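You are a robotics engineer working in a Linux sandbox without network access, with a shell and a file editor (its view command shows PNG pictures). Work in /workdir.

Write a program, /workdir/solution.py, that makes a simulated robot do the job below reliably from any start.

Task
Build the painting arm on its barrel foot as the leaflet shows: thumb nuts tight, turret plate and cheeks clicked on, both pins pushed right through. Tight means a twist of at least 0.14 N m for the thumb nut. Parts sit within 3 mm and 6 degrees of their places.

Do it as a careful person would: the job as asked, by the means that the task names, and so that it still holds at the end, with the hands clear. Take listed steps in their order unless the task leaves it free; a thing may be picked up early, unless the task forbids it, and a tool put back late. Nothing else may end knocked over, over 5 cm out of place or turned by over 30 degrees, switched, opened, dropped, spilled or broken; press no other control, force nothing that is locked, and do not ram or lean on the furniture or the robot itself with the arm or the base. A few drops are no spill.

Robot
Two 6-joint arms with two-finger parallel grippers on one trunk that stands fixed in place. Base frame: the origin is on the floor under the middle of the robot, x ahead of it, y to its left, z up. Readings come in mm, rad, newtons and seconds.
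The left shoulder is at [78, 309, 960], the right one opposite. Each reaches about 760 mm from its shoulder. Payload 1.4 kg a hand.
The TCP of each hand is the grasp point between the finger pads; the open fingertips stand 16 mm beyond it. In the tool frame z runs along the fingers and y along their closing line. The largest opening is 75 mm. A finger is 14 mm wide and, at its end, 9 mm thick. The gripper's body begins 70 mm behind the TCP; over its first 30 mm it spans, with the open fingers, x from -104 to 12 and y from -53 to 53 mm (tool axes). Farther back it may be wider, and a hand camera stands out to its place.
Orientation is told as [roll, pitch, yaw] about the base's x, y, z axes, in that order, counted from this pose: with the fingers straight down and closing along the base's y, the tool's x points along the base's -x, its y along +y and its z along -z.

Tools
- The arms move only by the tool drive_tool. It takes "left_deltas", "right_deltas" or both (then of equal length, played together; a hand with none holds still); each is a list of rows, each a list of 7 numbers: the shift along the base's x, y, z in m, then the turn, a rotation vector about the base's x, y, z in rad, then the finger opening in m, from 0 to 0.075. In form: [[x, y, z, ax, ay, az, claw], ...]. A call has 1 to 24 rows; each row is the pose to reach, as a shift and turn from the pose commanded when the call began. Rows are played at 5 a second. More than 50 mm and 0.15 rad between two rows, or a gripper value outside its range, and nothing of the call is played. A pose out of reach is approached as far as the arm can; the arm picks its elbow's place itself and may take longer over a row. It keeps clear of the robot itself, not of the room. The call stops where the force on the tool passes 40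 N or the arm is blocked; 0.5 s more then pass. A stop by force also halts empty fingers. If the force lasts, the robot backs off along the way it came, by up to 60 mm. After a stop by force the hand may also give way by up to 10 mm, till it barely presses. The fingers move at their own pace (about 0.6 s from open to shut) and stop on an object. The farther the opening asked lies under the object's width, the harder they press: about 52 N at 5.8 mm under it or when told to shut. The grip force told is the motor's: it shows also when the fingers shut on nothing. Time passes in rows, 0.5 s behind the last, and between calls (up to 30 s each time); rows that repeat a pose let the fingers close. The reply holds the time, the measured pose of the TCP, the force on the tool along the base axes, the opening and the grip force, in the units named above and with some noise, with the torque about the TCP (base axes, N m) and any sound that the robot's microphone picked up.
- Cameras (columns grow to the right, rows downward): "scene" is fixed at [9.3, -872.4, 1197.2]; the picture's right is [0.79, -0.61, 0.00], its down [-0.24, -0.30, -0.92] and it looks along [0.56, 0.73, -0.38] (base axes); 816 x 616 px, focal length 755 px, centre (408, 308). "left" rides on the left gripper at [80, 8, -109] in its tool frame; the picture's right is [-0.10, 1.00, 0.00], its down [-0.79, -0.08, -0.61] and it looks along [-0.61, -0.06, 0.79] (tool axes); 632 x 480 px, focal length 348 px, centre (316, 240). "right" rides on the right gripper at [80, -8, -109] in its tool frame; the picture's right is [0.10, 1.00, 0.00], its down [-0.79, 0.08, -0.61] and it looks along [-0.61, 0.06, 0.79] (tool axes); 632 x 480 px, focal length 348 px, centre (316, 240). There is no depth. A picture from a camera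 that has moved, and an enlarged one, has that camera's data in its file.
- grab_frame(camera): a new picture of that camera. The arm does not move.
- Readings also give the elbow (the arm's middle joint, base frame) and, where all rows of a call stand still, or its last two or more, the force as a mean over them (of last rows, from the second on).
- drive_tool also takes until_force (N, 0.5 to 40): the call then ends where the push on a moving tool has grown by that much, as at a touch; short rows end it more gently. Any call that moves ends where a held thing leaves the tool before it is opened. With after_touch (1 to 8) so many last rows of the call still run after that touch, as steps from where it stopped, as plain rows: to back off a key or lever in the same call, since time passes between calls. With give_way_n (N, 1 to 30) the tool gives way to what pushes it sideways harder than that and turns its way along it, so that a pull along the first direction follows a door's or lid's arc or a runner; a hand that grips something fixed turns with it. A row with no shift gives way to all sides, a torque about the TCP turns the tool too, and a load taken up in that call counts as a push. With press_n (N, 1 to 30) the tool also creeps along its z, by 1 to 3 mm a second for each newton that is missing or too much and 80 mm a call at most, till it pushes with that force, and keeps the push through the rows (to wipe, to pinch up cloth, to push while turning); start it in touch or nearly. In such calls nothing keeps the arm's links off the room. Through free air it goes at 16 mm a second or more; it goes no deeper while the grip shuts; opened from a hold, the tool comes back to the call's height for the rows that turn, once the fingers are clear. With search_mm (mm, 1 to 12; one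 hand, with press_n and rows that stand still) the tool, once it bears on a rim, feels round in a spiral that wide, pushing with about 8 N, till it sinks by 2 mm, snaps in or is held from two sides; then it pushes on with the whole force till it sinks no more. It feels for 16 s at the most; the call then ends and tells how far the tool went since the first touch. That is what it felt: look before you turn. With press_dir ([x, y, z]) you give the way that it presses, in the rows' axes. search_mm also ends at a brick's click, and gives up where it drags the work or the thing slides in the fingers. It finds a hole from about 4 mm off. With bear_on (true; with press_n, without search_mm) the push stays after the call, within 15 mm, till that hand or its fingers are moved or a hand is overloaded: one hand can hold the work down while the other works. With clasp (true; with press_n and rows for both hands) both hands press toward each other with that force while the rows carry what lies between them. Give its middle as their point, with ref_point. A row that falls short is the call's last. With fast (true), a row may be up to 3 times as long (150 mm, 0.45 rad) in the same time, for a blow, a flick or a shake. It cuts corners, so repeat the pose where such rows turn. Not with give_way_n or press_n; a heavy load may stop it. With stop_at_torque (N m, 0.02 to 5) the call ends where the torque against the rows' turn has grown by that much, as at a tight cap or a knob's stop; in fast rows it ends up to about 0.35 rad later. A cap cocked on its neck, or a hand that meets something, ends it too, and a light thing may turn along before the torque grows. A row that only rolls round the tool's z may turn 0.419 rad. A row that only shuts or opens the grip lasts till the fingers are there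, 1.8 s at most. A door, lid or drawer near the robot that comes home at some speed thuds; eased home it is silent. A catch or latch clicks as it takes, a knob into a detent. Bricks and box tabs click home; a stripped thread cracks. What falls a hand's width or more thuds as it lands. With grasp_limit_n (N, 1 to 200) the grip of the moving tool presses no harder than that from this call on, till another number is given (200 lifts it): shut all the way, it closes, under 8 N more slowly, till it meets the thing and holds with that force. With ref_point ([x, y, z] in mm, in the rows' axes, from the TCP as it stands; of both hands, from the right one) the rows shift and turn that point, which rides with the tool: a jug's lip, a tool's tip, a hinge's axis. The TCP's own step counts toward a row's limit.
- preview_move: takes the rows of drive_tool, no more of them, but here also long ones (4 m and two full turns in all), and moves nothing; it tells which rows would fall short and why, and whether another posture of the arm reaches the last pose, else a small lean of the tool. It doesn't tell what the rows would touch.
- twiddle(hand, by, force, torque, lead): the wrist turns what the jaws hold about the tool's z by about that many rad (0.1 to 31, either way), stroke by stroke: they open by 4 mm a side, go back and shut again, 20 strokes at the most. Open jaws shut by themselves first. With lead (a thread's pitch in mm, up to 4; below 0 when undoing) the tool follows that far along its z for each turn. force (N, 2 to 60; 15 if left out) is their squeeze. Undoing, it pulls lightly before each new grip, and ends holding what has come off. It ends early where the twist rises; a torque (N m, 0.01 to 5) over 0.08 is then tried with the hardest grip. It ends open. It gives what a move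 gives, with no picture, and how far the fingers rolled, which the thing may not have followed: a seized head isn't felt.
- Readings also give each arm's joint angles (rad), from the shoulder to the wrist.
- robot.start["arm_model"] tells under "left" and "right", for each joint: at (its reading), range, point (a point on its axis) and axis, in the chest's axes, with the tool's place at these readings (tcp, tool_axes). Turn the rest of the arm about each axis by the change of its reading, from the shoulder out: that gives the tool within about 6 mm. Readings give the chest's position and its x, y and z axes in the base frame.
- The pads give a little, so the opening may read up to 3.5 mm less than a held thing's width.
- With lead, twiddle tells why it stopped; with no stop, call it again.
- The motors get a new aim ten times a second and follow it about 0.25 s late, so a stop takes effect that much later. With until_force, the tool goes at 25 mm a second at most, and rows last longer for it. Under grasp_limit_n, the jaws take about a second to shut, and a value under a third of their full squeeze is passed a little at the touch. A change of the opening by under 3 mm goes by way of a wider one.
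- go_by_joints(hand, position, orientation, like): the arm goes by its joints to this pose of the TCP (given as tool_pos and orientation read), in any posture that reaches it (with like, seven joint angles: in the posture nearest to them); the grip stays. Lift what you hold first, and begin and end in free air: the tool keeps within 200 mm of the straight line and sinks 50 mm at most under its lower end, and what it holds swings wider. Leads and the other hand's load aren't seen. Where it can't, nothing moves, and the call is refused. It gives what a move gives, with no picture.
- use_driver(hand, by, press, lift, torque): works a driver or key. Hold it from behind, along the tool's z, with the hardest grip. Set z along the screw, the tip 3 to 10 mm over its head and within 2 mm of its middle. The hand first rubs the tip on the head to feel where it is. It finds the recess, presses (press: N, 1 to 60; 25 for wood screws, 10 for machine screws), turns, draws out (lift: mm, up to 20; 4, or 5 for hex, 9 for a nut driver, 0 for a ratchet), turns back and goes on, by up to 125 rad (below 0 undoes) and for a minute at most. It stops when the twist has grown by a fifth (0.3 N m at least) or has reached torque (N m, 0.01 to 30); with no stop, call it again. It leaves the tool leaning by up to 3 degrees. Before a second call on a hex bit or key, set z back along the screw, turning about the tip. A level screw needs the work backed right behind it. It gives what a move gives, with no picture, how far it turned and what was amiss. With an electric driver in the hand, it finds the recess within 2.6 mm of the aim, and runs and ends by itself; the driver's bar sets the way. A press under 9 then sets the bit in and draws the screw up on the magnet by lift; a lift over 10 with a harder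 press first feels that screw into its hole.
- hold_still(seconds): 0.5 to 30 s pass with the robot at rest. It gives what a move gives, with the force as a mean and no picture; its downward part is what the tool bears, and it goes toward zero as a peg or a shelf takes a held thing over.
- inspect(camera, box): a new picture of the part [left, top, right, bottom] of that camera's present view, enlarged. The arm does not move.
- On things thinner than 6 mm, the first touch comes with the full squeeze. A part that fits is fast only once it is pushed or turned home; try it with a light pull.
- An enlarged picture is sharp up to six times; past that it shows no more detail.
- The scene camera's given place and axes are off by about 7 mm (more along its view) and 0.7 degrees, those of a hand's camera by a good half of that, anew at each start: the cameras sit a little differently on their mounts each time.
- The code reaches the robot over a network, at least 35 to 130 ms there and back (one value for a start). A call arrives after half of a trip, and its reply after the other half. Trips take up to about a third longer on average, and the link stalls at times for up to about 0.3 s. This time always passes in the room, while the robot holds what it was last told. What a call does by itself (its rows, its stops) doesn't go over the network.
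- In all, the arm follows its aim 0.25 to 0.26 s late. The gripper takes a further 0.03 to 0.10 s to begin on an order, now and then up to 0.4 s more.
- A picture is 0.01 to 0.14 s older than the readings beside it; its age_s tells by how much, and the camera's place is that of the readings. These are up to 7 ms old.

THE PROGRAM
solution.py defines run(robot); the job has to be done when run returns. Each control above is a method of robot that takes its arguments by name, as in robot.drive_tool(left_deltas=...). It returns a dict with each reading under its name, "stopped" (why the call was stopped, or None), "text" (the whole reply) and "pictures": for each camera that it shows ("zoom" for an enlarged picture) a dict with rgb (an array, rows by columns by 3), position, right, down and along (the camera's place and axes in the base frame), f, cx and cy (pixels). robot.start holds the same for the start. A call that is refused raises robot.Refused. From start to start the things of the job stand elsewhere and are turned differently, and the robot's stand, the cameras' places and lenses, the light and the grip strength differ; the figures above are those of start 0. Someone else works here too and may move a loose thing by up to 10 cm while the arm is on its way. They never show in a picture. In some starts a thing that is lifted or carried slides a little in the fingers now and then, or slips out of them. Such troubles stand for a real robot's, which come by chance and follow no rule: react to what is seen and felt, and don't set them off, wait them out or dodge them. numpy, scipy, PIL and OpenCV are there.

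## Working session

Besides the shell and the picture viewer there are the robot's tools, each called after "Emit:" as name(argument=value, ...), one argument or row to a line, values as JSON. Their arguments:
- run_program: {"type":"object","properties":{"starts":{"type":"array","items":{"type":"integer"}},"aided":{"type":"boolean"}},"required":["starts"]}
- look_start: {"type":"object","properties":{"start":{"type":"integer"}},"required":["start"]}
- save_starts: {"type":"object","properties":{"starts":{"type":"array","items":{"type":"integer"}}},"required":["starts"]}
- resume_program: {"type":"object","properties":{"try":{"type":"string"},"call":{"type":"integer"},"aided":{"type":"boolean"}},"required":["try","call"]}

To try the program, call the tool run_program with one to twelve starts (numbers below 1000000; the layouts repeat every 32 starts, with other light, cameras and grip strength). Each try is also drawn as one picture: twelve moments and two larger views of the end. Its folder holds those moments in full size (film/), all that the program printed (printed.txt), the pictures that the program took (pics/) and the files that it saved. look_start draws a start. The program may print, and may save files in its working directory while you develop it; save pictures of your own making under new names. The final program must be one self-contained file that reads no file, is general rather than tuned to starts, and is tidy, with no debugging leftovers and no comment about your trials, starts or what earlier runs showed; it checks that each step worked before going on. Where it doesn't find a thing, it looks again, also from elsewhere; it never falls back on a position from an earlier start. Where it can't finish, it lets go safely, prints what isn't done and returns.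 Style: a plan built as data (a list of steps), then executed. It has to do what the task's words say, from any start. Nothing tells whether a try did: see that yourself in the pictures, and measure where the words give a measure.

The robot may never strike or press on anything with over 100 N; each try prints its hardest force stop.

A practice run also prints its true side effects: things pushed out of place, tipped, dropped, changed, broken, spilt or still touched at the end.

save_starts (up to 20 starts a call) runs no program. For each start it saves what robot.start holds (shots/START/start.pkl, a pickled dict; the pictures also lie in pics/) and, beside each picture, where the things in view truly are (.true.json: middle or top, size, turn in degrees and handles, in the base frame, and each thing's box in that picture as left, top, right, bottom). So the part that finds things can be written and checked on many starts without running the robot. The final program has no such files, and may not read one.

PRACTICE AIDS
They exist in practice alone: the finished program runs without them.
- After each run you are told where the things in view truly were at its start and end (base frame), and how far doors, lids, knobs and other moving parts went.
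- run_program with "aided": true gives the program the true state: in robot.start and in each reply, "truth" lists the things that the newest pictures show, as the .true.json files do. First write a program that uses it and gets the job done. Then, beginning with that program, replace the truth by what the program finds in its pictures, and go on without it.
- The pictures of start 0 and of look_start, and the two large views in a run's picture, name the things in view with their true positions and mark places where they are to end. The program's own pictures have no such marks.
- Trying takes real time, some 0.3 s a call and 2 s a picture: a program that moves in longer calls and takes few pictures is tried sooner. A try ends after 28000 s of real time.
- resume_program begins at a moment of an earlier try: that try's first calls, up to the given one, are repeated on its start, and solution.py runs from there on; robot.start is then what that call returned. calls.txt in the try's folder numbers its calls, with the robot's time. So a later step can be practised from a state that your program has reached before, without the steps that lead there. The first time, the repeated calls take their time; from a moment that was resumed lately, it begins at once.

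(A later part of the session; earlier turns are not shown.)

```bash
cd /workdir; cat src/00_geom.py src/10_shapes.py src/30_vision.py src/35_locate.py
```

```text
import itertools

import cv2
import numpy as np
from scipy.ndimage import gaussian_filter1d, maximum_filter1d
from scipy.spatial import ConvexHull
from scipy.spatial.transform import Rotation

# ---------------------------------------------------------------- poses (mm, rad)

EX, EY, EZ = np.eye(3)
DEG = np.pi / 180
norm = np.linalg.norm


def vec(*values):
    return np.array(values, float)


def unit(v):
    return np.asarray(v, float) / np.maximum(norm(v, axis=-1, keepdims=True), 1e-9)


def rot(v):
    return cv2.Rodrigues(np.asarray(v, float))[0]


def rotvec(R):
    return Rotation.from_matrix(R).as_rotvec()


def rx(a):
    c, s = np.cos(a), np.sin(a)
    return np.array([[1, 0, 0], [0, c, -s], [0, s, c]])


def ry(a):
    c, s = np.cos(a), np.sin(a)
    return np.array([[c, 0, s], [0, 1, 0], [-s, 0, c]])


def rz(a):
    c, s = np.cos(a), np.sin(a)
    return np.array([[c, -s, 0], [s, c, 0], [0, 0, 1]])


def pose(p=(0, 0, 0), R=None):
    T = np.eye(4)
    T[:3, 3] = p
    if R is not None:
        T[:3, :3] = R
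    return T


def inv(T):
    return pose(-T[:3, :3].T @ T[:3, 3], T[:3, :3].T)


def put(T, points):
    return np.asarray(points, float) @ T[:3, :3].T + T[:3, 3]


def shifted(T, shift):
    return pose(T[:3, 3] + shift, T[:3, :3])


def nudged(T, step, pivot=None):
    """T turned by step[3:] about the pivot (its own origin if none), then shifted by step[:3]."""
    pivot = T[:3, 3] if pivot is None else pivot
    R = rot(step[3:])
    return pose(pivot + R @ (T[:3, 3] - pivot) + step[:3], R @ T[:3, :3])


def gap(A, B):
    """The shift and turn that lead from pose A to pose B."""
    return np.r_[B[:3, 3] - A[:3, 3], rotvec(B[:3, :3] @ A[:3, :3].T)]


def angle(a, b):
    return np.arccos(np.clip(unit(a) @ unit(b), -1, 1))


def aligning(a, b):
    """The least turn that brings direction a onto direction b."""
    return rot(unit(np.cross(a, b)) * angle(a, b))


def spread(shift, turn, R=None):
    """Covariance of a pose from its deviations in mm and degrees, along the axes R."""
    C = np.diag(np.r_[np.broadcast_to(shift, 3), np.broadcast_to(turn, 3) * DEG] ** 2)
    A = np.kron(np.eye(2), np.eye(3) if R is None else R)
    return A @ C @ A.T


# ---------------------------------------------------------------- shapes

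def rect(u0, u1, v0, v1):
    return [(u0, v0), (u1, v0), (u1, v1), (u0, v1)]


def circle(u, v, r, n=24, phase=0.0):
    a = phase + np.arange(n) * 2 * np.pi / n
    r = r * 2 / (1 + np.cos(np.pi / n)) if n > 16 else r
    return np.c_[u + r * np.cos(a), v + r * np.sin(a)]


def layer(outline, at, axis=2):
    """A flat outline set across the given axis."""
    return np.insert(np.asarray(outline, float), axis, at, axis=1)


def prism(outline, lo, hi, axis=2):
    return np.r_[layer(outline, lo, axis), layer(outline, hi, axis)]


def box(x0, x1, y0, y1, z0, z1):
    return prism(rect(x0, x1, y0, y1), z0, z1)


def turned(u, v, profile, axis=2, n=24):
    """A round body from (radius, height) pairs."""
    return np.vstack([layer(circle(u, v, r, n), at, axis) for r, at in profile])


def mark(outline, at, axis=2, side=1, weight=1.0):
    """A line on a flat face: the rim of a hole or a label."""
    return layer(outline, at, axis), side * np.eye(3)[axis], weight


class Solid:
    """A convex body."""

    def __init__(self, points):
        hull = ConvexHull(points)
        self.corners = points[hull.vertices]
        planes = hull.equations[np.unique(hull.equations.round(4) + 0.0, axis=0, return_index=True)[1]]
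        self.normals, self.offsets = planes[:, :3], planes[:, 3]
        self.centre = (points.min(0) + points.max(0)) / 2
        self.radius = norm(points - self.centre, axis=1).max()
        self.edges = []
        for i, neighbours in enumerate(hull.neighbors):
            for k, j in enumerate(neighbours):
                n1, n2 = hull.equations[i, :3], hull.equations[j, :3]
                if i < j and n1 @ n2 < 0.99995:
                    self.edges.append((*points[np.delete(hull.simplices[i], k)], n1, n2))

    def distance(self, points):
        """How far the points lie outside, at least (negative inside)."""
        return (points @ self.normals.T + self.offsets).max(-1)

    def hides(self, eye, points, swell):
        """Which of the lines of sight from the eye to the points pass through it."""
        rays = points - eye
        along = np.clip(rays @ (self.centre - eye) / (rays * rays).sum(1), 0, 1)
        hidden = norm(eye + along[:, None] * rays - self.centre, axis=1) < self.radius + max(swell, 0)
        if hidden.any():
            rate = rays[hidden] @ self.normals.T
            rate[np.abs(rate) < 1e-9] = 1e-9
            t = -(self.normals @ eye + self.offsets - swell) / rate
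            enter = np.where(rate < 0, t, 0).max(1).clip(0)
            hidden[hidden] = enter < np.minimum(np.where(rate > 0, t, 1).min(1), 1)
        return hidden


class Shape:
    """Convex bodies and the lines on them, sampled as points along the edges that a camera may see."""

    def __init__(self, bodies, marks=(), step=1.0):
        self.solids = [Solid(np.asarray(b, float)) for b in bodies]
        self.corners = np.vstack([s.corners for s in self.solids])
        self.centre = (self.corners.min(0) + self.corners.max(0)) / 2
        self.radius = norm(self.corners - self.centre, axis=1).max()
        lines = [(*e, k, 1.0) for k, s in enumerate(self.solids) for e in s.edges]
        lines += [(a, b, n, n, -1, w) for loop, n, w in marks for a, b in zip(loop, np.roll(loop, 1, 0))]
        a, b, n1, n2, owner, weight = (np.array(column) for column in zip(*lines))
        count = np.maximum(np.round(norm(b - a, axis=1) / step), 1).astype(int)
        line = np.repeat(np.arange(len(a)), count)
        share = np.concatenate([(np.arange(n) + 0.5) / n for n in count])
        points = a[line] + share[:, None] * (b - a)[line]
        keep = ~self.seams(points, n1[line], n2[line], owner[line])
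        line = line[keep]
        self.points, self.tangents, self.weights = points[keep], unit(b - a)[line], weight[line]
        self.n1, self.n2 = n1[line], n2[line]
        self.smooth = ((n1 * n2).sum(1) > 0.9)[line] & (owner[line] >= 0)
        cells = np.unique(np.round(self.points / max(3.0, step)), axis=0, return_index=True)[1]
        self.skin = self.points[cells]

    def seams(self, points, n1, n2, owner):
        """Which edge points are buried in, or flush with, another of the bodies."""
        def inside(direction):
            found = np.zeros(len(points), bool)
            for k, solid in enumerate(self.solids):
                found |= (solid.distance(points + 0.2 * direction) < 0) & (owner != k)
            return found

        cos = (n1 * n2).sum(1, keepdims=True)
        t1, t2 = unit(cos * n1 - n2), unit(cos * n2 - n1)
        buried = inside(t1 + 0.4 * n1) & inside(t2 + 0.4 * n2)
        flush = [inside(-t - 0.4 * n) & ~inside(-t + 0.4 * n) for t, n in ((t1, n1), (t2, n2))]
        return (buried | flush[0] | flush[1]) & (owner >= 0)

    def distance(self, points, within=1e3):
        """A lower bound of each point's distance from the shape, exact only under 'within'."""
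        out = np.full(len(points), float(within))
        for solid in self.solids:
            near = norm(points - solid.centre, axis=1) < solid.radius + within
            if near.any():
                out[near] = np.minimum(out[near], solid.distance(points[near]))
        return out


def hidden_by(bodies, eye, points, swell):
    """Which points the (shape, pose) bodies, grown by swell, hide from the eye."""
    hidden = np.zeros(len(points), bool)
    for shape, T in bodies:
        back = inv(T)
        e, p = put(back, eye), put(back, points)
        rays = p - e
        along = np.clip(rays @ (shape.centre - e) / (rays * rays).sum(1), 0, 1)
        near = np.flatnonzero(norm(e + along[:, None] * rays - shape.centre, axis=1) < shape.radius + 3)
        for solid in shape.solids:
            near = near[~hidden[near]]
            if len(near):
                hidden[near] = solid.hides(e, p[near], swell)
    return hidden


def clearance(a, Ta, b, Tb, within=15.0):
    """The least distance between two shapes, up to 'within'."""
    T = inv(Tb) @ Ta
    if norm(put(T, a.centre) - b.centre) > a.radius + b.radius + within:
        return within
    return min(b.distance(put(T, a.skin), within).min(), a.distance(put(inv(T), b.skin), within).min())


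# ---------------------------------------------------------------- pictures and edge fitting

RANDOM = np.random.default_rng(0)
LIFT = (255 * (np.arange(256) / 255) ** 0.6).astype(np.float32)


def picture_pose(picture):
    u, _, v = np.linalg.svd(np.column_stack([picture["right"], picture["down"], picture["along"]]))
    return pose(picture["position"], u @ v)


def sample(image, uv):
    flat = (uv.reshape(len(uv), -1, 2) - 0.5).astype(np.float32)
    values = cv2.remap(image, flat[..., 0], flat[..., 1], cv2.INTER_LINEAR, borderMode=cv2.BORDER_REPLICATE)
    return values.reshape(uv.shape[:-1] + image.shape[2:])


class View:
    """A picture with its camera's pose, and the bodies that may stand in its way."""

    def __init__(self, picture, T, blockers=()):
        self.rgb, self.T, self.blockers = picture["rgb"], T, list(blockers)
        self.f, self.middle = picture["f"], vec(picture["cx"], picture["cy"])
        self.size = vec(*self.rgb.shape[1::-1])
        self.lifted = cv2.GaussianBlur(LIFT[self.rgb], (0, 0), 0.7)
        self.mat = None

    @property
    def eye(self):
        return self.T[:3, 3]

    def depth(self, points):
        return (np.asarray(points) - self.eye) @ self.T[:3, 2]

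    def pixel(self, points):
        c = (np.asarray(points, float) - self.eye) @ self.T[:3, :3]
        return self.middle + self.f * c[..., :2] / np.maximum(c[..., 2:], 1.0)

    def ray(self, uv):
        xy = (np.asarray(uv, float) - self.middle) / self.f
        return unit(np.concatenate([xy, np.ones_like(xy[..., :1])], -1) @ self.T[:3, :3].T)

    def on_level(self, uv, z=0.0):
        d = self.ray(uv)
        return self.eye + d * ((z - self.eye[2]) / np.minimum(d[..., 2:], -1e-3))

    def shows(self, points, border=3):
        uv = self.pixel(points)
        return (self.depth(points) > 20) & (uv > border).all(-1) & (uv < self.size - border).all(-1)

    def slopes(self, points, normals, pivot):
        """How many pixels the points move along the normals for each part of a small shift and turn."""
        c = (points - self.eye) @ self.T[:3, :3]
        g = np.c_[normals, -(normals * c[:, :2]).sum(1) / c[:, 2]] * (self.f / c[:, 2:]) @ self.T[:3, :3].T
        return np.c_[g, np.cross(points - pivot, g)]

    def outline(self, shape, T, others=(), most=350):
        """The shape's edge points that this view shows: (points, tangents, weights)."""
        to_eye = unit(put(inv(T), self.eye) - shape.points)
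        a, b = (to_eye * shape.n1).sum(1), (to_eye * shape.n2).sum(1)
        facing = np.where(shape.smooth, a * b < 0, np.maximum(a, b) > 0.08)
        facing &= np.abs((to_eye * shape.tangents).sum(1)) < 0.96
        index = np.flatnonzero(facing & self.shows(put(T, shape.points), 5))
        index = index[::max(1, len(index) // (2 * most))]
        points = put(T, shape.points[index])
        seen = ~hidden_by([(shape, T)], self.eye, points, -0.06)
        seen[seen] = ~hidden_by(others, self.eye, points[seen], -0.06)
        seen[seen] = ~hidden_by(self.blockers, self.eye, points[seen], 0.7)
        index = index[seen]
        index = index[np.linspace(0, len(index) - 1, min(most, len(index))).astype(int)]
        weights = shape.weights[index] * np.where(a[index] * b[index] < 0, 1.0, 0.6)
        return put(T, shape.points[index]), shape.tangents[index] @ T[:3, :3].T, weights


class Probes:
    """Search lines across a model's projected lines, with the likely places of the true line on each."""

    def __init__(self, view, points, tangents, weights, pivot, cov, ridge=False):
        uv = view.pixel(points)
        along = unit(view.pixel(points + 0.1 * tangents) - uv)
        self.normals = np.c_[-along[:, 1], along[:, 0]]
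        self.J = view.slopes(points, self.normals, pivot)
        self.weights, self.uv, self.ridge = weights, uv, ridge
        doubt = np.sqrt(((self.J @ cov) * self.J).sum(1))
        self.reach = int(np.clip(2.6 * np.percentile(doubt, 80) + 4, 5, 60))
        across = np.arange(-self.reach, self.reach + 1.0)[:, None] * self.normals[:, None]
        if ridge:
            bases = view.pixel(points[:, None] + np.linspace(-7, 7, 9)[:, None] * tangents[:, None])
            grey = sample(view.lifted, bases[:, :, None] + across[:, None]).mean((1, 3))
            width = max(1.0, view.f / 650)
            strength = (gaussian_filter1d(grey, 0.6 * width) - gaussian_filter1d(grey, 2.0 * width)).clip(0)
            level, self.sharpness = strength / (strength + 0.35), 0.25 * width
        else:
            bases = uv[:, None] + np.array([-2.0, 0, 2])[:, None] * along[:, None]
            colour = sample(view.lifted, bases[:, :, None] + across[:, None])
            strength = norm(np.gradient(colour.mean(1), axis=1), axis=-1)
            aslant = norm(colour[:, 2] - colour[:, 0], axis=-1) / 4
            clean = (strength - 1.3 * aslant - 0.5).clip(0)
            level, self.sharpness = clean / (clean + 4.0), 0.6
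        before, after = np.roll(strength, 1, 1), np.roll(strength, -1, 1)
        peak = (strength >= before) & (strength > after)
        peak[:, [0, -1]] = False
        self.level = level * peak * np.sqrt(strength / (maximum_filter1d(strength, 9, axis=1) + 1e-6))
        bend = np.minimum(before - 2 * strength + after, -1e-6)
        self.places = np.arange(-self.reach, self.reach + 1.0) + (0.5 * (before - after) / bend).clip(-0.5, 0.5)

    def field(self, blur):
        out = self.level.copy()
        for k in range(1, min(int(2 * blur) + 1, self.reach)):
            fall = np.exp(-0.5 * (k / blur) ** 2)
            out[:, k:] = np.maximum(out[:, k:], fall * self.level[:, :-k])
            out[:, :-k] = np.maximum(out[:, :-k], fall * self.level[:, k:])
        return (out - 0.7 * out.mean(1, keepdims=True)) * self.weights[:, None]

    def scores(self, steps, blur):
        index = np.rint(steps @ self.J.T + self.reach).astype(np.int32).clip(0, 2 * self.reach)
        return self.field(blur).ravel()[index + np.arange(len(self.J)) * (2 * self.reach + 1)].sum(1)

    def nearest(self, step, blur):
        """For each line, the offset of its best match and that match's worth."""
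        miss = self.places - (self.J @ step)[:, None]
        worth = self.level / (1 + (miss / blur) ** 2) ** 2
        rows, best = np.arange(len(worth)), worth.argmax(1)
        return self.places[rows, best], worth[rows, best]


class Fit:
    """A fitted pose, its covariance about the pivot, and how well the pictures bear it out (0 to 1)."""

    def __init__(self, T, cov, score=0.0, support=0.0, probes=()):
        self.T, self.cov, self.score, self.support, self.probes = T, cov, score, support, probes

    def doubt(self):
        """The largest deviation in mm and in degrees."""
        return (np.sqrt(np.linalg.eigvalsh(self.cov[:3, :3])[-1]),
                np.sqrt(np.linalg.eigvalsh(self.cov[3:, 3:])[-1]) / DEG)


def search(probes, offset, prior, cov):
    """The step that best lays the model's lines on the pictures', by narrowing random search."""
    total = sum(p.weights.sum() for p in probes)
    J = np.vstack([p.J for p in probes])
    best, cloud = np.zeros(6), cov
    for count in (1500, 500, 300, 300):
        pixels = np.sqrt(((J @ cloud) * J).sum(1).mean())
        if pixels < 0.8:
            break
        steps = best + RANDOM.standard_normal((count, 6)) @ np.linalg.cholesky(cloud).T
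        steps[0] = best
        away = steps + offset
        score = sum(p.scores(steps, max(1.0, pixels / 3)) for p in probes) / total
        order = np.argsort(0.006 * ((away @ prior) * away).sum(1) - score)
        best = steps[order[0]]
        leaders = steps[order[:20]] - best
        cloud = 0.3 * leaders.T @ leaders / 20 + 0.03 * cloud
    return best


def fit_pose(make_probes, T0, cov, pivot, rounds=3):
    """Fits a pose to pictures. The pivot (own frame) is the point that the prior covariance refers to."""
    prior = np.linalg.inv(cov)
    T, doubt, fit = T0, cov, Fit(T0, cov)
    for k in range(rounds):
        probes = make_probes(T, put(T, pivot), doubt)
        if sum(len(p.J) for p in probes) < 12:
            return Fit(T0, cov)
        offset = gap(T0 @ pose(pivot), T @ pose(pivot))
        step = search(probes, offset, prior, doubt) if k < rounds - 1 else np.zeros(6)
        for blur in (3.0, 2.0, 1.5, 1.2, 1.2):
            H, g, support = prior.copy(), -prior @ offset, 0.0
            for p in probes:
                target, worth = p.nearest(step, blur * (0.7 if p.ridge else 1))
                w = worth * p.weights / p.sharpness ** 2 / 4
                H += (p.J * w[:, None]).T @ p.J
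                g += p.J.T @ (w * target)
                support += worth @ p.weights
            step = np.linalg.solve(H, g)
        T = nudged(T, step, put(T, pivot))
        fit = Fit(T, np.linalg.inv(H), support / sum(p.weights.sum() for p in probes), support, probes)
        fit.step = step
        doubt = fit.cov + doubt * (0.15 if k < rounds - 2 else 0.01)
    return fit


def fit_shape(shape, T0, cov, views, others=(), pivot=None, rounds=3, most=300):
    def make_probes(T, about, doubt):
        outlines = [(view, view.outline(shape, T, others, most)) for view in views]
        return [Probes(view, *lines, about, doubt) for view, lines in outlines if len(lines[0]) > 3]

    return fit_pose(make_probes, T0, cov, shape.centre if pivot is None else pivot, rounds)


# ---------------------------------------------------------------- where a camera is, from the mat's grid

def grid_lines():
    xs, ys = np.arange(-170.0, 111, CELL), np.arange(-350.0, 311, CELL)
    lengthwise = [(x, y + CELL / 2, 0) for x in xs for y in ys[:-1]]
    crosswise = [(x + CELL / 2, y, 0) for x in xs[:-1] for y in ys]
    return np.array(lengthwise + crosswise), np.array([EY] * len(lengthwise) + [EX] * len(crosswise))


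CELL = 20.0
GRID = grid_lines()


def mat_mask(view):
    """Where the picture shows the bare, pale blue mat."""
    if view.mat is None:
        r, g, b = np.moveaxis(cv2.GaussianBlur(view.rgb.astype(np.float32), (0, 0), 1.5), 2, 0)
        blue = (b > 1.05 * r) & (b < 1.7 * r) & (g > 1.015 * r) & (g > 45)
        view.mat = cv2.erode(blue.astype(np.uint8), np.ones((5, 5)), borderValue=0).astype(np.float32)
    return view.mat


def grid_probes(view, T, pivot, cov):
    points, tangents = put(T, GRID[0]), GRID[1] @ T[:3, :3].T
    ok = view.shows(points, 8) & (view.depth(points) < 1.7 * view.f)
    points, tangents = points[ok], tangents[ok]
    if len(points):
        strip = points[:, None] + np.linspace(-8, 8, 7)[:, None] * tangents[:, None]
        ok = sample(mat_mask(view), view.pixel(strip)).min(1) > 0.9
        if ok.sum() > 3:
            return [Probes(view, points[ok], tangents[ok], np.ones(ok.sum()), pivot, cov, ridge=True)]
    return []


def square_to_grid(view):
    """Turns the view's pose till the grid's lines run along the axes. Tells whether it found enough."""
    grey = view.lifted.mean(2)
    ridges = (cv2.GaussianBlur(grey, (0, 0), 1.0) - cv2.GaussianBlur(grey, (0, 0), 2.2)).clip(0) * mat_mask(view)
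    lines = cv2.createLineSegmentDetector(0, 1.0, 0.6).detect((ridges * 200).clip(0, 255).astype(np.uint8))[0]
    lines = np.zeros((0, 4)) if lines is None else lines[:, 0] + 0.5
    length = norm(lines[:, :2] - lines[:, 2:], axis=1)
    lines, length = lines[length > 12], length[length > 12]
    if len(lines) < 12:
        return False
    for blur in (0.12, 0.08, 0.05, 0.03, 0.02, 0.01, 0.01):
        normal = unit(np.cross(view.ray(lines[:, :2]), view.ray(lines[:, 2:])))
        axis = np.eye(3)[np.abs(normal[:, :2]).argmin(1)]
        miss, J = (normal * axis).sum(1), np.cross(normal, axis)
        Jw = J * (length / (1 + (miss / blur) ** 2) ** 2)[:, None]
        view.T = nudged(view.T, np.r_[0, 0, 0, np.linalg.solve(Jw.T @ J + np.eye(3), -Jw.T @ miss)])
    return True


def step_to_grid(view):
    """Shifts a squared view's pose, by under half a cell, till the grid's pitch and lines agree."""
    grey = view.lifted.mean(2)
    rows, columns = np.nonzero(mat_mask(view))
    ridges = (grey - cv2.GaussianBlur(grey, (0, 0), 2.5)).clip(-3, 3)[rows, columns]
    floor = view.on_level(np.c_[columns, rows] + 0.5) - view.eye
    near = norm(floor, axis=1) < 490
    sums = [np.bincount(np.rint(floor[near, k] * 4 + 2000).astype(int), ridges[near], 4001) for k in (0, 1)]
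    trials = []
    for scale in np.arange(0.86, 1.14, 0.002):
        bins = (np.arange(-2000, 2001) / 4 * scale % CELL * 2).astype(int) % 40
        folds = [gaussian_filter1d(np.bincount(bins, s, 40), 1.0, mode="wrap") for s in sums]
        trials.append((sum(f.max() for f in folds), scale, [(f.argmax() + 0.5) / 2 for f in folds]))
    _, scale, phases = max(trials)
    shift = (-vec(*phases) - view.eye[:2]) % CELL - CELL / 2
    view.T = shifted(view.T, np.r_[shift, view.eye[2] * (scale - 1)])


def fit_camera(views, cov, bodies, marks=(), rounds=3, pivot=None):
    """Moves the views of one camera to where the grid and the marks (fixed bodies) show them to be."""
    def make_probes(T, about, doubt):
        probes = []
        for view in views:
            probes += grid_probes(view, T, about, doubt)
            for shape, place in marks:
                lines = view.outline(shape, T @ place, [(s, T @ P) for s, P in bodies if s is not shape], 200)
                if len(lines[0]) > 3:
                    probes.append(Probes(view, *lines[:2], 0.5 * lines[2], about, doubt))
        return probes

    fit = fit_pose(make_probes, pose(), cov, views[0].eye if pivot is None else pivot, rounds)
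    for view in views:
        view.T = inv(fit.T) @ view.T
    return fit


def cell_scores(view, bodies, reach):
    """How well the fixed edges agree with the view's pose shifted by whole cells: [(score, shift)], best first."""
    scores = []
    lines = [view.outline(s, T, [b for b in bodies if b[0] is not s], 300) for s, T in bodies]
    points, tangents, weights = (np.concatenate(column) for column in zip(*lines))
    for i, j in itertools.product(range(-reach, reach + 1), repeat=2):
        shift = vec(i, j, 0) * CELL
        ok = view.shows(points - shift)
        score = 0.0
        if ok.sum() > 3:
            probes = Probes(view, points[ok] - shift, tangents[ok], weights[ok], view.eye, np.zeros((6, 6)))
            score = probes.scores(np.zeros((1, 6)), 1.0)[0]
        scores.append((score, shift))
    return sorted(scores, key=lambda s: -s[0])
```

```bash
cd /workdir; cat dev/lib.py dev/cad.py dev/kin.py dev/err.py dev/hb.py; cat dev/dims.json | head -100
```

```text
import glob,os,pickle,sys,time,json
for _f in sorted(glob.glob('/workdir/src/[0-9]*.py')): exec(compile(open(_f).read(),_f,'exec'))
np.set_printoptions(precision=2,suppress=True,linewidth=170)
def sheet(ims,cols):
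    h=max(i.shape[0] for i in ims);w=max(i.shape[1] for i in ims);rows=(len(ims)+cols-1)//cols
    o=np.zeros((rows*h,cols*w,3),np.uint8)
    for k,i in enumerate(ims): o[k//cols*h:k//cols*h+i.shape[0],k%cols*w:k%cols*w+i.shape[1]]=i
    return o
def save(ims,c,name='a',scale=1):
    o=sheet(ims,c)
    if scale!=1: o=cv2.resize(o,None,fx=scale,fy=scale,interpolation=cv2.INTER_AREA)
    cv2.imwrite(f'/workdir/view/{name}.png',np.ascontiguousarray(o[...,::-1]))
def gam(i,g=.65): return (255*(i/255.)**g).astype(np.uint8)
def draw(v,bodies,text='',im=None,col=((255,0,0),(0,255,0),(0,255,255),(255,0,255),(255,255,0))):
    im=gam(v.rgb) if im is None else im
    for k,(s,T) in enumerate(bodies):
        P=v.outline(s,T,[b for j,b in enumerate(bodies) if j!=k],900)[0]
        for u in v.pixel(P): cv2.circle(im,(int((u[0]-.5)*16),int((u[1]-.5)*16)),10,col[k%len(col)],-1,cv2.LINE_AA,4)
    if text: cv2.putText(im,text,(3,18),0,.6,(0,0,0),3);cv2.putText(im,text,(3,18),0,.6,(255,255,0),1)
    return im
def ortho(v,T,w,h,s,step=5):
    W,H=int(w*s),int(h*s);u,vv=np.meshgrid((np.arange(W)-W/2)/s,(H/2-np.arange(H))/s)
    im=gam(sample(v.rgb,v.pixel(put(T,np.stack([u,vv,0*u],-1)))),.6);o=im.copy()
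    for x in np.arange(-400,400,step):
        c=(255,0,0) if x%(2*step)==0 else (0,160,255)
        a=int(round(W/2+x*s));cv2.line(o,(a,0),(a,H),c);a=int(round(H/2-x*s));cv2.line(o,(0,a),(W,a),c)
    im=cv2.addWeighted(im,.75,o,.25,0)
    for x in np.arange(-400,400,2*step):
        cv2.putText(im,f'{x:g}',(int(W/2+x*s)-8,12),0,.4,(255,0,0));cv2.putText(im,f'{x:g}',(0,int(H/2-x*s)+4),0,.4,(255,0,0))
    return im
from lib import *
def quad(b): return [b*[sx,sy,1] for sx in(1,-1) for sy in (1,-1)]
CAD={}
def cad(**defaults):
    def deco(f):
        CAD[f.__name__]=(f,defaults);return f
    return deco
def make(name,**k):
    f,d=CAD[name];d=dict(d)
    if os.path.exists('/workdir/dev/dims.json'): d.update({a:b for a,b in json.load(open('/workdir/dev/dims.json')).get(name,{}).items() if a in d})
    d.update(k);return f(type('P',(),d)),d
@cad(x0=-180,x1=120,y0=-360,y1=320,ph=6,pw=62,hh=8,h0=62.5,h1=70.5,h2=46,lx=80,ly=-320,lw=18,lh=16,bx=-80,by=-310,bw=11,bh=70,r1x=80,rw=13,r1a=-160,r1b=-126,r1h=5,r2a=-258,r2b=-250,r2h=12,cx1=-5,cx2=70,cy=280,cw=8,cl=19,ch=12)
def mat(p):
    return Shape([box(p.x0,p.x1,p.y0,p.y1,-12,0),box(-p.pw,p.pw,-p.pw,p.pw,0,p.ph),*quad(box(p.h2,p.h1,p.h0,p.h1,0,p.hh)),*quad(box(p.h0,p.h1,p.h2,p.h0,0,p.hh)),
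      box(p.lx-p.lw,p.lx+p.lw,p.ly-p.lw,p.ly+p.lw,0,p.lh),box(p.bx-p.bw,p.bx+p.bw,p.by-p.bw,p.by+p.bw,0,p.bh),
      box(p.r1x-p.rw,p.r1x+p.rw,p.r1a,p.r1b,0,p.r1h),box(p.r1x-p.rw,p.r1x+p.rw,p.r2a,p.r2b,0,p.r2h),
      *[box(x-p.cw,x+p.cw,p.cy-p.cl,p.cy+p.cl,0,p.ch) for x in(p.cx1,p.cx2)]],step=2.5)
@cad(h=46,r0=54,r1=58.5,r2=60,r3=58.5,r4=55,sx=42,sr=3,sh=76,sc=1.5,st=1.8,w=11.8,a=-11.8,b=31.8,bw=14.8,ba=-44,bb=-24,c=1.5,cz=1.5)
def barrel(p):
    z=np.linspace(6,p.h,5)
    return Shape([turned(0,0,zip((p.r0,p.r1,p.r2,p.r3,p.r4),z),n=64),*[turned(s*p.sx,0,[(p.sr,p.h),(p.sr,p.sh-p.sc),(p.st,p.sh)]) for s in(1,-1)]],
      [mark(rect(-p.w,p.w,p.a,p.b),p.h),mark(rect(-p.bw,p.bw,p.ba,p.bb),p.h)],step=1.5)
@cad(w=10,a=-10,b=30,h=40,fl=7,f0=30,f1=32.5,r=5.5,h1=51,s=3.5,h2=58,s2=2.3,h3=60,red=27,la=-5,lb=25,l0=6,l1=21)
def servo(p):
    return Shape([box(-p.w,p.w,p.a,p.b,0,p.h),box(-p.w,p.w,p.a-p.fl,p.b+p.fl,p.f0,p.f1),turned(0,0,[(p.r,p.h),(p.r,p.h1)]),np.r_[box(-p.s,p.s,-p.s,p.s,p.h1,p.h2),layer(rect(-p.s2,p.s2,-p.s2,p.s2),p.h3)]],
      [mark(rect(p.la,p.lb,p.l0,p.l1),s*p.w,0,s) for s in(1,-1)])
@cad(w=13,d=8.5,h=46,r=3,x=6.3,h1=48,lw=10,l0=18,l1=32)
def battery(p):
    return Shape([box(-p.w,p.w,-p.d,p.d,0,p.h),*[turned(s*p.x,0,[(p.r,p.h),(p.r,p.h1)]) for s in(1,-1)]],[mark(rect(-p.lw,p.lw,p.l0,p.l1),s*p.d,1,s) for s in(1,-1)])
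@cad(r=7.5,h=12,i=3.4)
def spacer(p): return Shape([turned(0,0,[(p.r,0),(p.r,p.h)])],[mark(circle(0,0,p.i),p.h)],step=.7)
@cad(r=9.8,h=13,i=3.2,h0=3,r0=7.5)
def nut(p): return Shape([turned(0,0,[(p.r,p.h0),(p.r,p.h)]),turned(0,0,[(p.r0,0),(p.r0,p.h0)])],[mark(circle(0,0,p.i),p.h)],step=.8)
@cad(l=53,w=20,cx=45,cy=12,h=5,i=6,j=3.5,x=42)
def bridge(p):
    o=np.vstack([np.array([(p.l,p.cy),(p.cx,p.w)])*[a,b] for a in(1,-1) for b in(1,-1)])
    return Shape([prism(o,0,p.h)],[mark(circle(0,0,p.i),p.h),*[mark(circle(s*p.x,0,p.j),p.h) for s in(1,-1)]])
@cad(r=22,h=6,i=6)
def ring(p): return Shape([turned(0,0,[(p.r,0),(p.r,p.h)],n=32)],[mark(circle(0,0,p.i),p.h)])
@cad(x1=28.5,y1=-12,x2=25.5,y2=-22,x3=17,y3=-31.5,x4=5,y4=-35,y5=20,x6=25.5,y6=30,x7=17,y7=39,x8=5,y8=43,h=10,s=3.8,pw=9,p0=10,p1=36,s0=11.5,s1=19.5,q0=10,q1=36)
def turret(p):
    o=np.array([(p.x1,p.y1),(p.x2,p.y2),(p.x3,p.y3),(p.x4,p.y4),(p.x1,p.y5),(p.x6,p.y6),(p.x7,p.y7),(p.x8,p.y8)]);o=np.r_[o,o*[-1,1]]
    return Shape([prism(o,0,p.h)],[mark(rect(-p.s,p.s,-p.s,p.s),p.h),mark(rect(-p.pw,p.pw,p.p0,p.p1),p.h),*[mark(rect(s*p.s0,s*p.s1,p.q0,p.q1),p.h) for s in(1,-1)]])
@cad(t=3,w=18,z0=10,z1=30,w1=9,h=54,hz=40,i=3.3,tw=12,z=0)
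def cheek(p):
    o=np.array([(p.w,p.z0),(p.w,p.z1),(p.w1,p.h)]);o=np.r_[o,o*[-1,1]]
    return Shape([prism(o,-p.t,p.t,0),box(-p.t,p.t,-p.tw,p.tw,p.z,p.z0)],[mark(circle(0,p.hz,p.i),s*p.t,0,s) for s in(1,-1)])
@cad(w=12,d=12,h=114,s=4.4,z=88,c=1.5,cz=1.5,h1=32,h2=101,i=3.3,lw=8,l0=48,l1=76)
def link(p):
    o=np.array([(p.s,p.z),(p.w,p.z),(p.w,p.h),(p.s+p.c,p.h),(p.s,p.h-p.cz)])
    return Shape([box(-p.w,p.w,-p.d,p.d,0,p.z),prism(o,-p.d,p.d,1),prism(o*[-1,1],-p.d,p.d,1)],[mark(o,s*p.w,0,s) for s in(1,-1) for o in(circle(0,p.h1,p.i),circle(0,p.h2,p.i),rect(-p.lw,p.lw,p.l0,p.l1))])
@cad(w=16,a=-23,b=33,h=22,pw=13,p0=12,p1=27,sw=4.3,sl=6.3,hy=-15,i=3.6)
def block(p): return Shape([box(-p.w,p.w,p.a,p.b,0,p.h)],[mark(rect(-p.pw,p.pw,p.p0,p.p1),p.h),mark(rect(-p.sw,p.sw,-p.sl,p.sl),p.h),mark(circle(0,p.hy,p.i),p.h)])
@cad(l=11.3,w=6,h=22.5,fl=16,f0=16,f1=18.5,x=5.5,r=5.7,h1=26.5,r2=2.4,h2=30,lw=9,l0=3,l1=14)
def micro(p): return Shape([box(-p.l,p.l,-p.w,p.w,0,p.h),box(-p.fl,p.fl,-p.w,p.w,p.f0,p.f1),turned(p.x,0,[(p.r,p.h),(p.r,p.h1)]),turned(p.x,0,[(p.r2,p.h1),(p.r2,p.h2)])],[mark(rect(-p.lw,p.lw,p.l0,p.l1),s*p.w,1,s) for s in(1,-1)],step=.7)
import numpy as np
from scipy.spatial.transform import Rotation as Ro
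def rot(v): return Ro.from_rotvec(v).as_matrix()
def rx(a): c,s=np.cos(a),np.sin(a); return np.array([[1,0,0],[0,c,-s],[0,s,c]])
def ry(a): c,s=np.cos(a),np.sin(a); return np.array([[c,0,s],[0,1,0],[-s,0,c]])
def rz(a): c,s=np.cos(a),np.sin(a); return np.array([[c,-s,0],[s,c,0],[0,0,1]])
def pose(p=(0,0,0),R=np.eye(3)):
    T=np.eye(4);T[:3,:3]=R;T[:3,3]=p;return T
def inv(T): return pose(-T[:3,:3].T@T[:3,3],T[:3,:3].T)
def logR(R): return Ro.from_matrix(R).as_rotvec()
DOWN=np.diag([-1.,1,-1])
SIDE={'right':1,'left':-1}
LO=np.array([-2.583,-1.536,0.035,-1.536,0.035,-2.059]);HI=np.array([3.019,2.059,3.054,1.536,3.107,2.059])
def fk(h,q):
    s=SIDE[h];A=rz(s*q[0]);p=np.array([60,-300*s,960.])+A@[20,0,0]
    p=p+A@ry(q[1])@[0,0,264]+A@ry(q[1]+q[2]-np.pi/2)@[245,0,60]
    W=A@ry(q[1]+q[2]+q[3]-np.pi);p=p+W@[0,0,-74]
    R=W@rx(-s*(q[4]-np.pi/2))@rz(-s*q[5])@DOWN
    return pose(p+R@[44,0,166.3],R)
def ik(h,T):
    s=SIDE[h];R=T[:3,:3];w=T[:3,3]-R@[44,0,166.3]-[60,-300*s,960]
    az=np.arctan2(w[1],w[0]);L=rz(-az)@R@DOWN
    pitch=np.arctan2(L[0,2],L[2,2]);N=ry(-pitch)@L
    a5=np.arctan2(-N[1,2],N[2,2]);a6=np.arctan2(-N[0,1],N[0,0])
    r=np.hypot(w[0],w[1])-20+74*np.sin(pitch);z=w[2]+74*np.cos(pitch)
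    d=np.hypot(r,z);F=np.hypot(245,60);c=(d*d-264**2-F*F)/(2*264*F)
    if abs(c)>=1: return None
    e=np.arccos(c);q2=np.arctan2(r,z)-np.arctan2(F*np.sin(e),264+F*c);q3=e+np.arctan2(60,245)
    return np.array([s*az,q2,q3,np.pi+pitch-q2-q3,np.pi/2-s*a5,-s*a6])
def read_pose(r,h): return pose(r[h+'_tool_pos'],Ro.from_euler('xyz',r[h+'_orientation']).as_matrix()@DOWN)
def read_q(r,h): return np.delete(r[h+'_joint angles'],2)
from cad import *
import kin
W=[(make('mat')[0],pose()),(make('barrel')[0],pose())]
def frames(h,q):
    s=kin.SIDE[h];A=rz(s*q[0]);p0=vec(60,-300*s,960);p1=p0+A@[20,0,0];p2=p1+A@ry(q[1])@[0,0,264];p3=p2+A@ry(q[1]+q[2]-np.pi/2)@[245,0,60]
    Wr=A@ry(q[1]+q[2]+q[3]-np.pi);p4=p3+Wr@[0,0,-74];R=Wr@rx(-s*(q[4]-np.pi/2))@rz(-s*q[5])@kin.DOWN
    return np.array([p0,p1,p2,p3,p4,p4]),np.array([s*EZ,A[:,1],A[:,1],A[:,1],-s*Wr[:,0],s*R[:,2]]),R
def feats(h,q,dq,eye,Rc):
    P,A,R=frames(h,q);J=np.vstack([np.cross(A,eye-P).T,A.T])
    com=[(P[1]+P[2])/2,(P[2]+P[3])/2,(P[3]+P[4])/2,P[4]+R@[0,0,70]];m=[1.5,1.,.5,.9];first=[1,2,3,5]
    tau=np.array([sum(mm*9.81e-3*np.cross(c-P[j],-EZ)@A[j] for c,mm,f in zip(com,m,first) if f>=j) for j in range(6)])
    def free(R,p): return np.block([[R,np.cross(R.T,eye-p).T],[np.zeros((3,3)),R]])
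    F=dict(off=J,mount=free(Rc,eye),base=free(np.eye(3),P[0]),grav=(J*tau)[:,1:5],back=J*np.sign(dq),gain=J*(q-[0,.6,1.2,1.2,1.57,0]),gsign=(J*np.tanh(tau/.05))[:,3:5],
       sin=np.c_[J*np.sin(q),J*np.cos(q)])
    return F
def data():
    out={}
    for r in ('005_start5','005_start11','006_start11','006_start15'):
        D=pickle.load(open(f'runs/{r}/log.pkl','rb'));O=D['O']+([-10,-30,0] if r[:3]=='006' else [0,-30,0]);pq={}
        for l in D['log']:
            if l['cam']=='scene' or l.get('zoom'): continue
            v=View(l['pic'],shifted(picture_pose(l['pic']),-O));T0=v.T.copy();h=l['h'];dq=l['q']-pq.get(h,l['q']);pq[h]=l['q']
            if not square_to_grid(v): continue
            step_to_grid(v);f=fit_camera([v],spread(1.5,.4),W);s=cell_scores(v,W,2);v.T=shifted(v.T,s[0][1])
            if f.support>40 and f.score>.45 and s[0][0]>s[1][0]*1.12: out.setdefault((r[4:],h),[]).append((l['q'],dq,shifted(T0,O),gap(T0,v.T)))
    return out
if __name__=='__main__':
    if not os.path.exists('dev/err.pkl'): pickle.dump(data(),open('dev/err.pkl','wb'))
    out=pickle.load(open('dev/err.pkl','rb'))
    sc=np.r_[1,1,1,200,200,200]
    for key,d in out.items():
        print(key,len(d),'raw',np.std([x[3] for x in d],0)*np.r_[1,1,1,57,57,57])
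        F=[feats(key[1],q,dq,T[:3,3],T[:3,:3]) for q,dq,T,e in d];y=np.concatenate([x[3]*sc for x in d])
        for names in (['off','mount'],['off','mount','grav'],['off','mount','grav','base'],['off','mount','grav','back'],['off','mount','grav','gain'],['off','mount','grav','sin'],['off','mount','grav','back','gain','gsign','base'],['off','mount','grav','back','sin','gsign','base']):
            A=np.vstack([np.hstack([f[n] for n in names])*sc[:,None] for f in F]);c=np.linalg.solve(A.T@A+1e-3*np.eye(A.shape[1]),A.T@y);res=(y-A@c).reshape(-1,6)/sc
            print('   ',names,res.std(0)*np.r_[1,1,1,57,57,57])
import pickle,sys
from g2 import *
class H:
    def __init__(s,robot):
        s.robot=robot;s.last=robot.start;s.cmd={h:read_pose(s.last,h) for h in SIDE};s.log=[];s.wid={h:75 for h in SIDE}
        s.things=robot.start['truth']
        b=[t for t in s.things if t['name']=='bridge plate'][0]['centre'];s.O=np.array([b[0]+35+10,b[1]-95,752])
    def move(s,h,T,w=None,**k):
        if w is not None: s.wid[h]=w
        C=s.cmd[h];d=T[:3,3]-C[:3,3];a=logR(T[:3,:3]@C[:3,:3].T)
        n=int(max(np.linalg.norm(d)/40,np.linalg.norm(a)/.13))+2
        s.last=s.robot.drive_tool(**{h+'_deltas':[[*(d*min(i+1,n)/n/1e3),*(a*min(i+1,n)/n),s.wid[h]/1e3] for i in range(min(n+2,24))]},**k)
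        s.cmd[h]=T
        if s.last['stopped'] or 'out of reach' in s.last['text']: print(s.last['stopped'],s.last['text'][-400:])
    def shot(s,h,cam,box=None,tag=''):
        r=s.robot.inspect(camera=cam,box=[float(b) for b in box]) if box is not None else s.robot.grab_frame(camera=cam)
        p=list(r['pictures'].values())[0];L=s.last
        s.log.append(dict(h=h,cam=cam,tag=tag,pic=p,cmd=s.cmd[h].copy(),T=read_pose(L,h),q=read_q(L,h),w=L[h+'_width'],F=L[h+'_force'],zoom=box is not None))
        return View(p,s.O)
    def zoom(s,h,cam,v,X,size,tag):
        u=v.px(X);r=v.f*size/np.linalg.norm(X-v.T[:3,3])/2;H_,W=v.rgb.shape[:2];a=r*W/H_
        u=np.clip(u,[a,r],[W-a,H_-r])
        return s.shot(h,cam,[u[0]-a,u[1]-r,u[0]+a,u[1]+r],tag)
    def save(s): pickle.dump(dict(O=s.O,log=s.log,things=s.things),open('log.pkl','wb'))
def okq(q): return q is not None and (q>LO+.06).all() and (q<HI-.06).all() and q[2]>.45
{"barrel": {"h": 46.1, "r0": 54.0, "r1": 57.4, "r2": 59.5, "r3": 59.03, "r4": 55.68, "sx": 42.04, "sr": 2.9, "sh": 76.24, "sc": 1.7, "st": 1.98, "w": 11.55, "a": -11.44, "b": 31.56, "bw": 14.52, "ba": -43.43, "bb": -23.83, "c": 1.5, "cz": 1.5}, "mat": {"x0": -179.59, "x1": 119.85, "y0": -359.54, "y1": 319.8, "ph": 5.86, "pw": 61.99, "hh": 7.71, "h0": 62.33, "h1": 70.24, "h2": 46.66, "lx": 80.24, "ly": -319.9, "lw": 18.42, "lh": 19.35, "bx": -79.89, "by": -309.88, "bw": 11.37, "bh": 69.67, "r1x": 80.26, "rw": 12.83, "r1a": -159.62, "r1b": -126.11, "r1h": 5.57, "r2a": -257.52, "r2b": -248.57, "r2h": 12.33, "cx1": -4.83, "cx2": 70.19, "cy": 280.25, "cw": 9.55, "cl": 18.61, "ch": 10.46}, "servo": {"w": 9.76, "a": -10.0, "b": 29.84, "h": 39.09, "fl": 7.01, "f0": 30.37, "f1": 30.43, "r": 5.53, "h1": 50.86, "s": 3.86, "h2": 58.2, "s2": 2.66, "h3": 59.77, "red": 27.0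, "la": -5.34, "lb": 24.8, "l0": 6.65, "l1": 20.86}, "battery": {"w": 13.0, "d": 8.42, "h": 45.88, "r": 2.92, "x": 6.39, "h1": 48.34, "lw": 10.0, "l0": 23.33, "l1": 33.21}, "spacer": {"r": 7.44, "h": 11.88, "i": 3.35}, "nut": {"r": 9.62, "h": 13.01, "i": 3.37, "h0": 2.95, "r0": 7.52}, "bridge": {"l": 52.93, "w": 19.87, "cx": 44.98, "cy": 11.9, "h": 4.89, "i": 6.37, "j": 3.6, "x": 42.04}, "ring": {"r": 21.86, "h": 5.88, "i": 6.05}, "turret": {"x1": 28.49, "y1": -12.01, "x2": 24.17, "y2": -22.45, "x3": 16.08, "y3": -30.54, "x4": 5.69, "y4": -34.82, "y5": 20.25, "x6": 24.26, "y6": 30.62, "x7": 16.2, "y7": 38.79, "x8": 5.6, "y8": 43.18, "h": 9.93, "s": 4.04, "pw": 8.7, "p0": 9.81, "p1": 34.88, "s0": 11.76, "s1": 18.52, "q0": 9.77, "q1": 34.87}, "cheek": {"t": 2.86, "w": 17.96, "z0": 9.88, "z1": 31.86, "w1": 8.91, "h": 53.9, "hz": 41.66, "i": 3.36, "tw": 12.0, "z": 0.0}, "link": {"w": 11.7, "d": 11.8, "h": 113.98, "s": 4.24, "z": 88.08, "c": 0.62, "cz": 1.02, "h1": 32.29, "h2": 100.45, "i": 3.14, "lw": 7.16, "l0": 47.99, "l1": 76.15}, "block": {"w": 15.92, "a": -23.0, "b": 32.9, "h": 21.65, "pw": 12.44, "p0": 10.2, "p1": 27.16, "sw": 4.16, "sl": 6.3, "hy": -14.08, "i": 4.22}, "micro": {"l": 11.35, "w": 6.03, "h": 22.42, "fl": 15.79, "f0": 16.0, "f1": 18.18, "x": 5.55, "r": 5.8, "h1": 26.55, "r2": 2.4, "h2": 29.87, "lw": 8.75, "l0": 3.46, "l1": 12.98}}
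```

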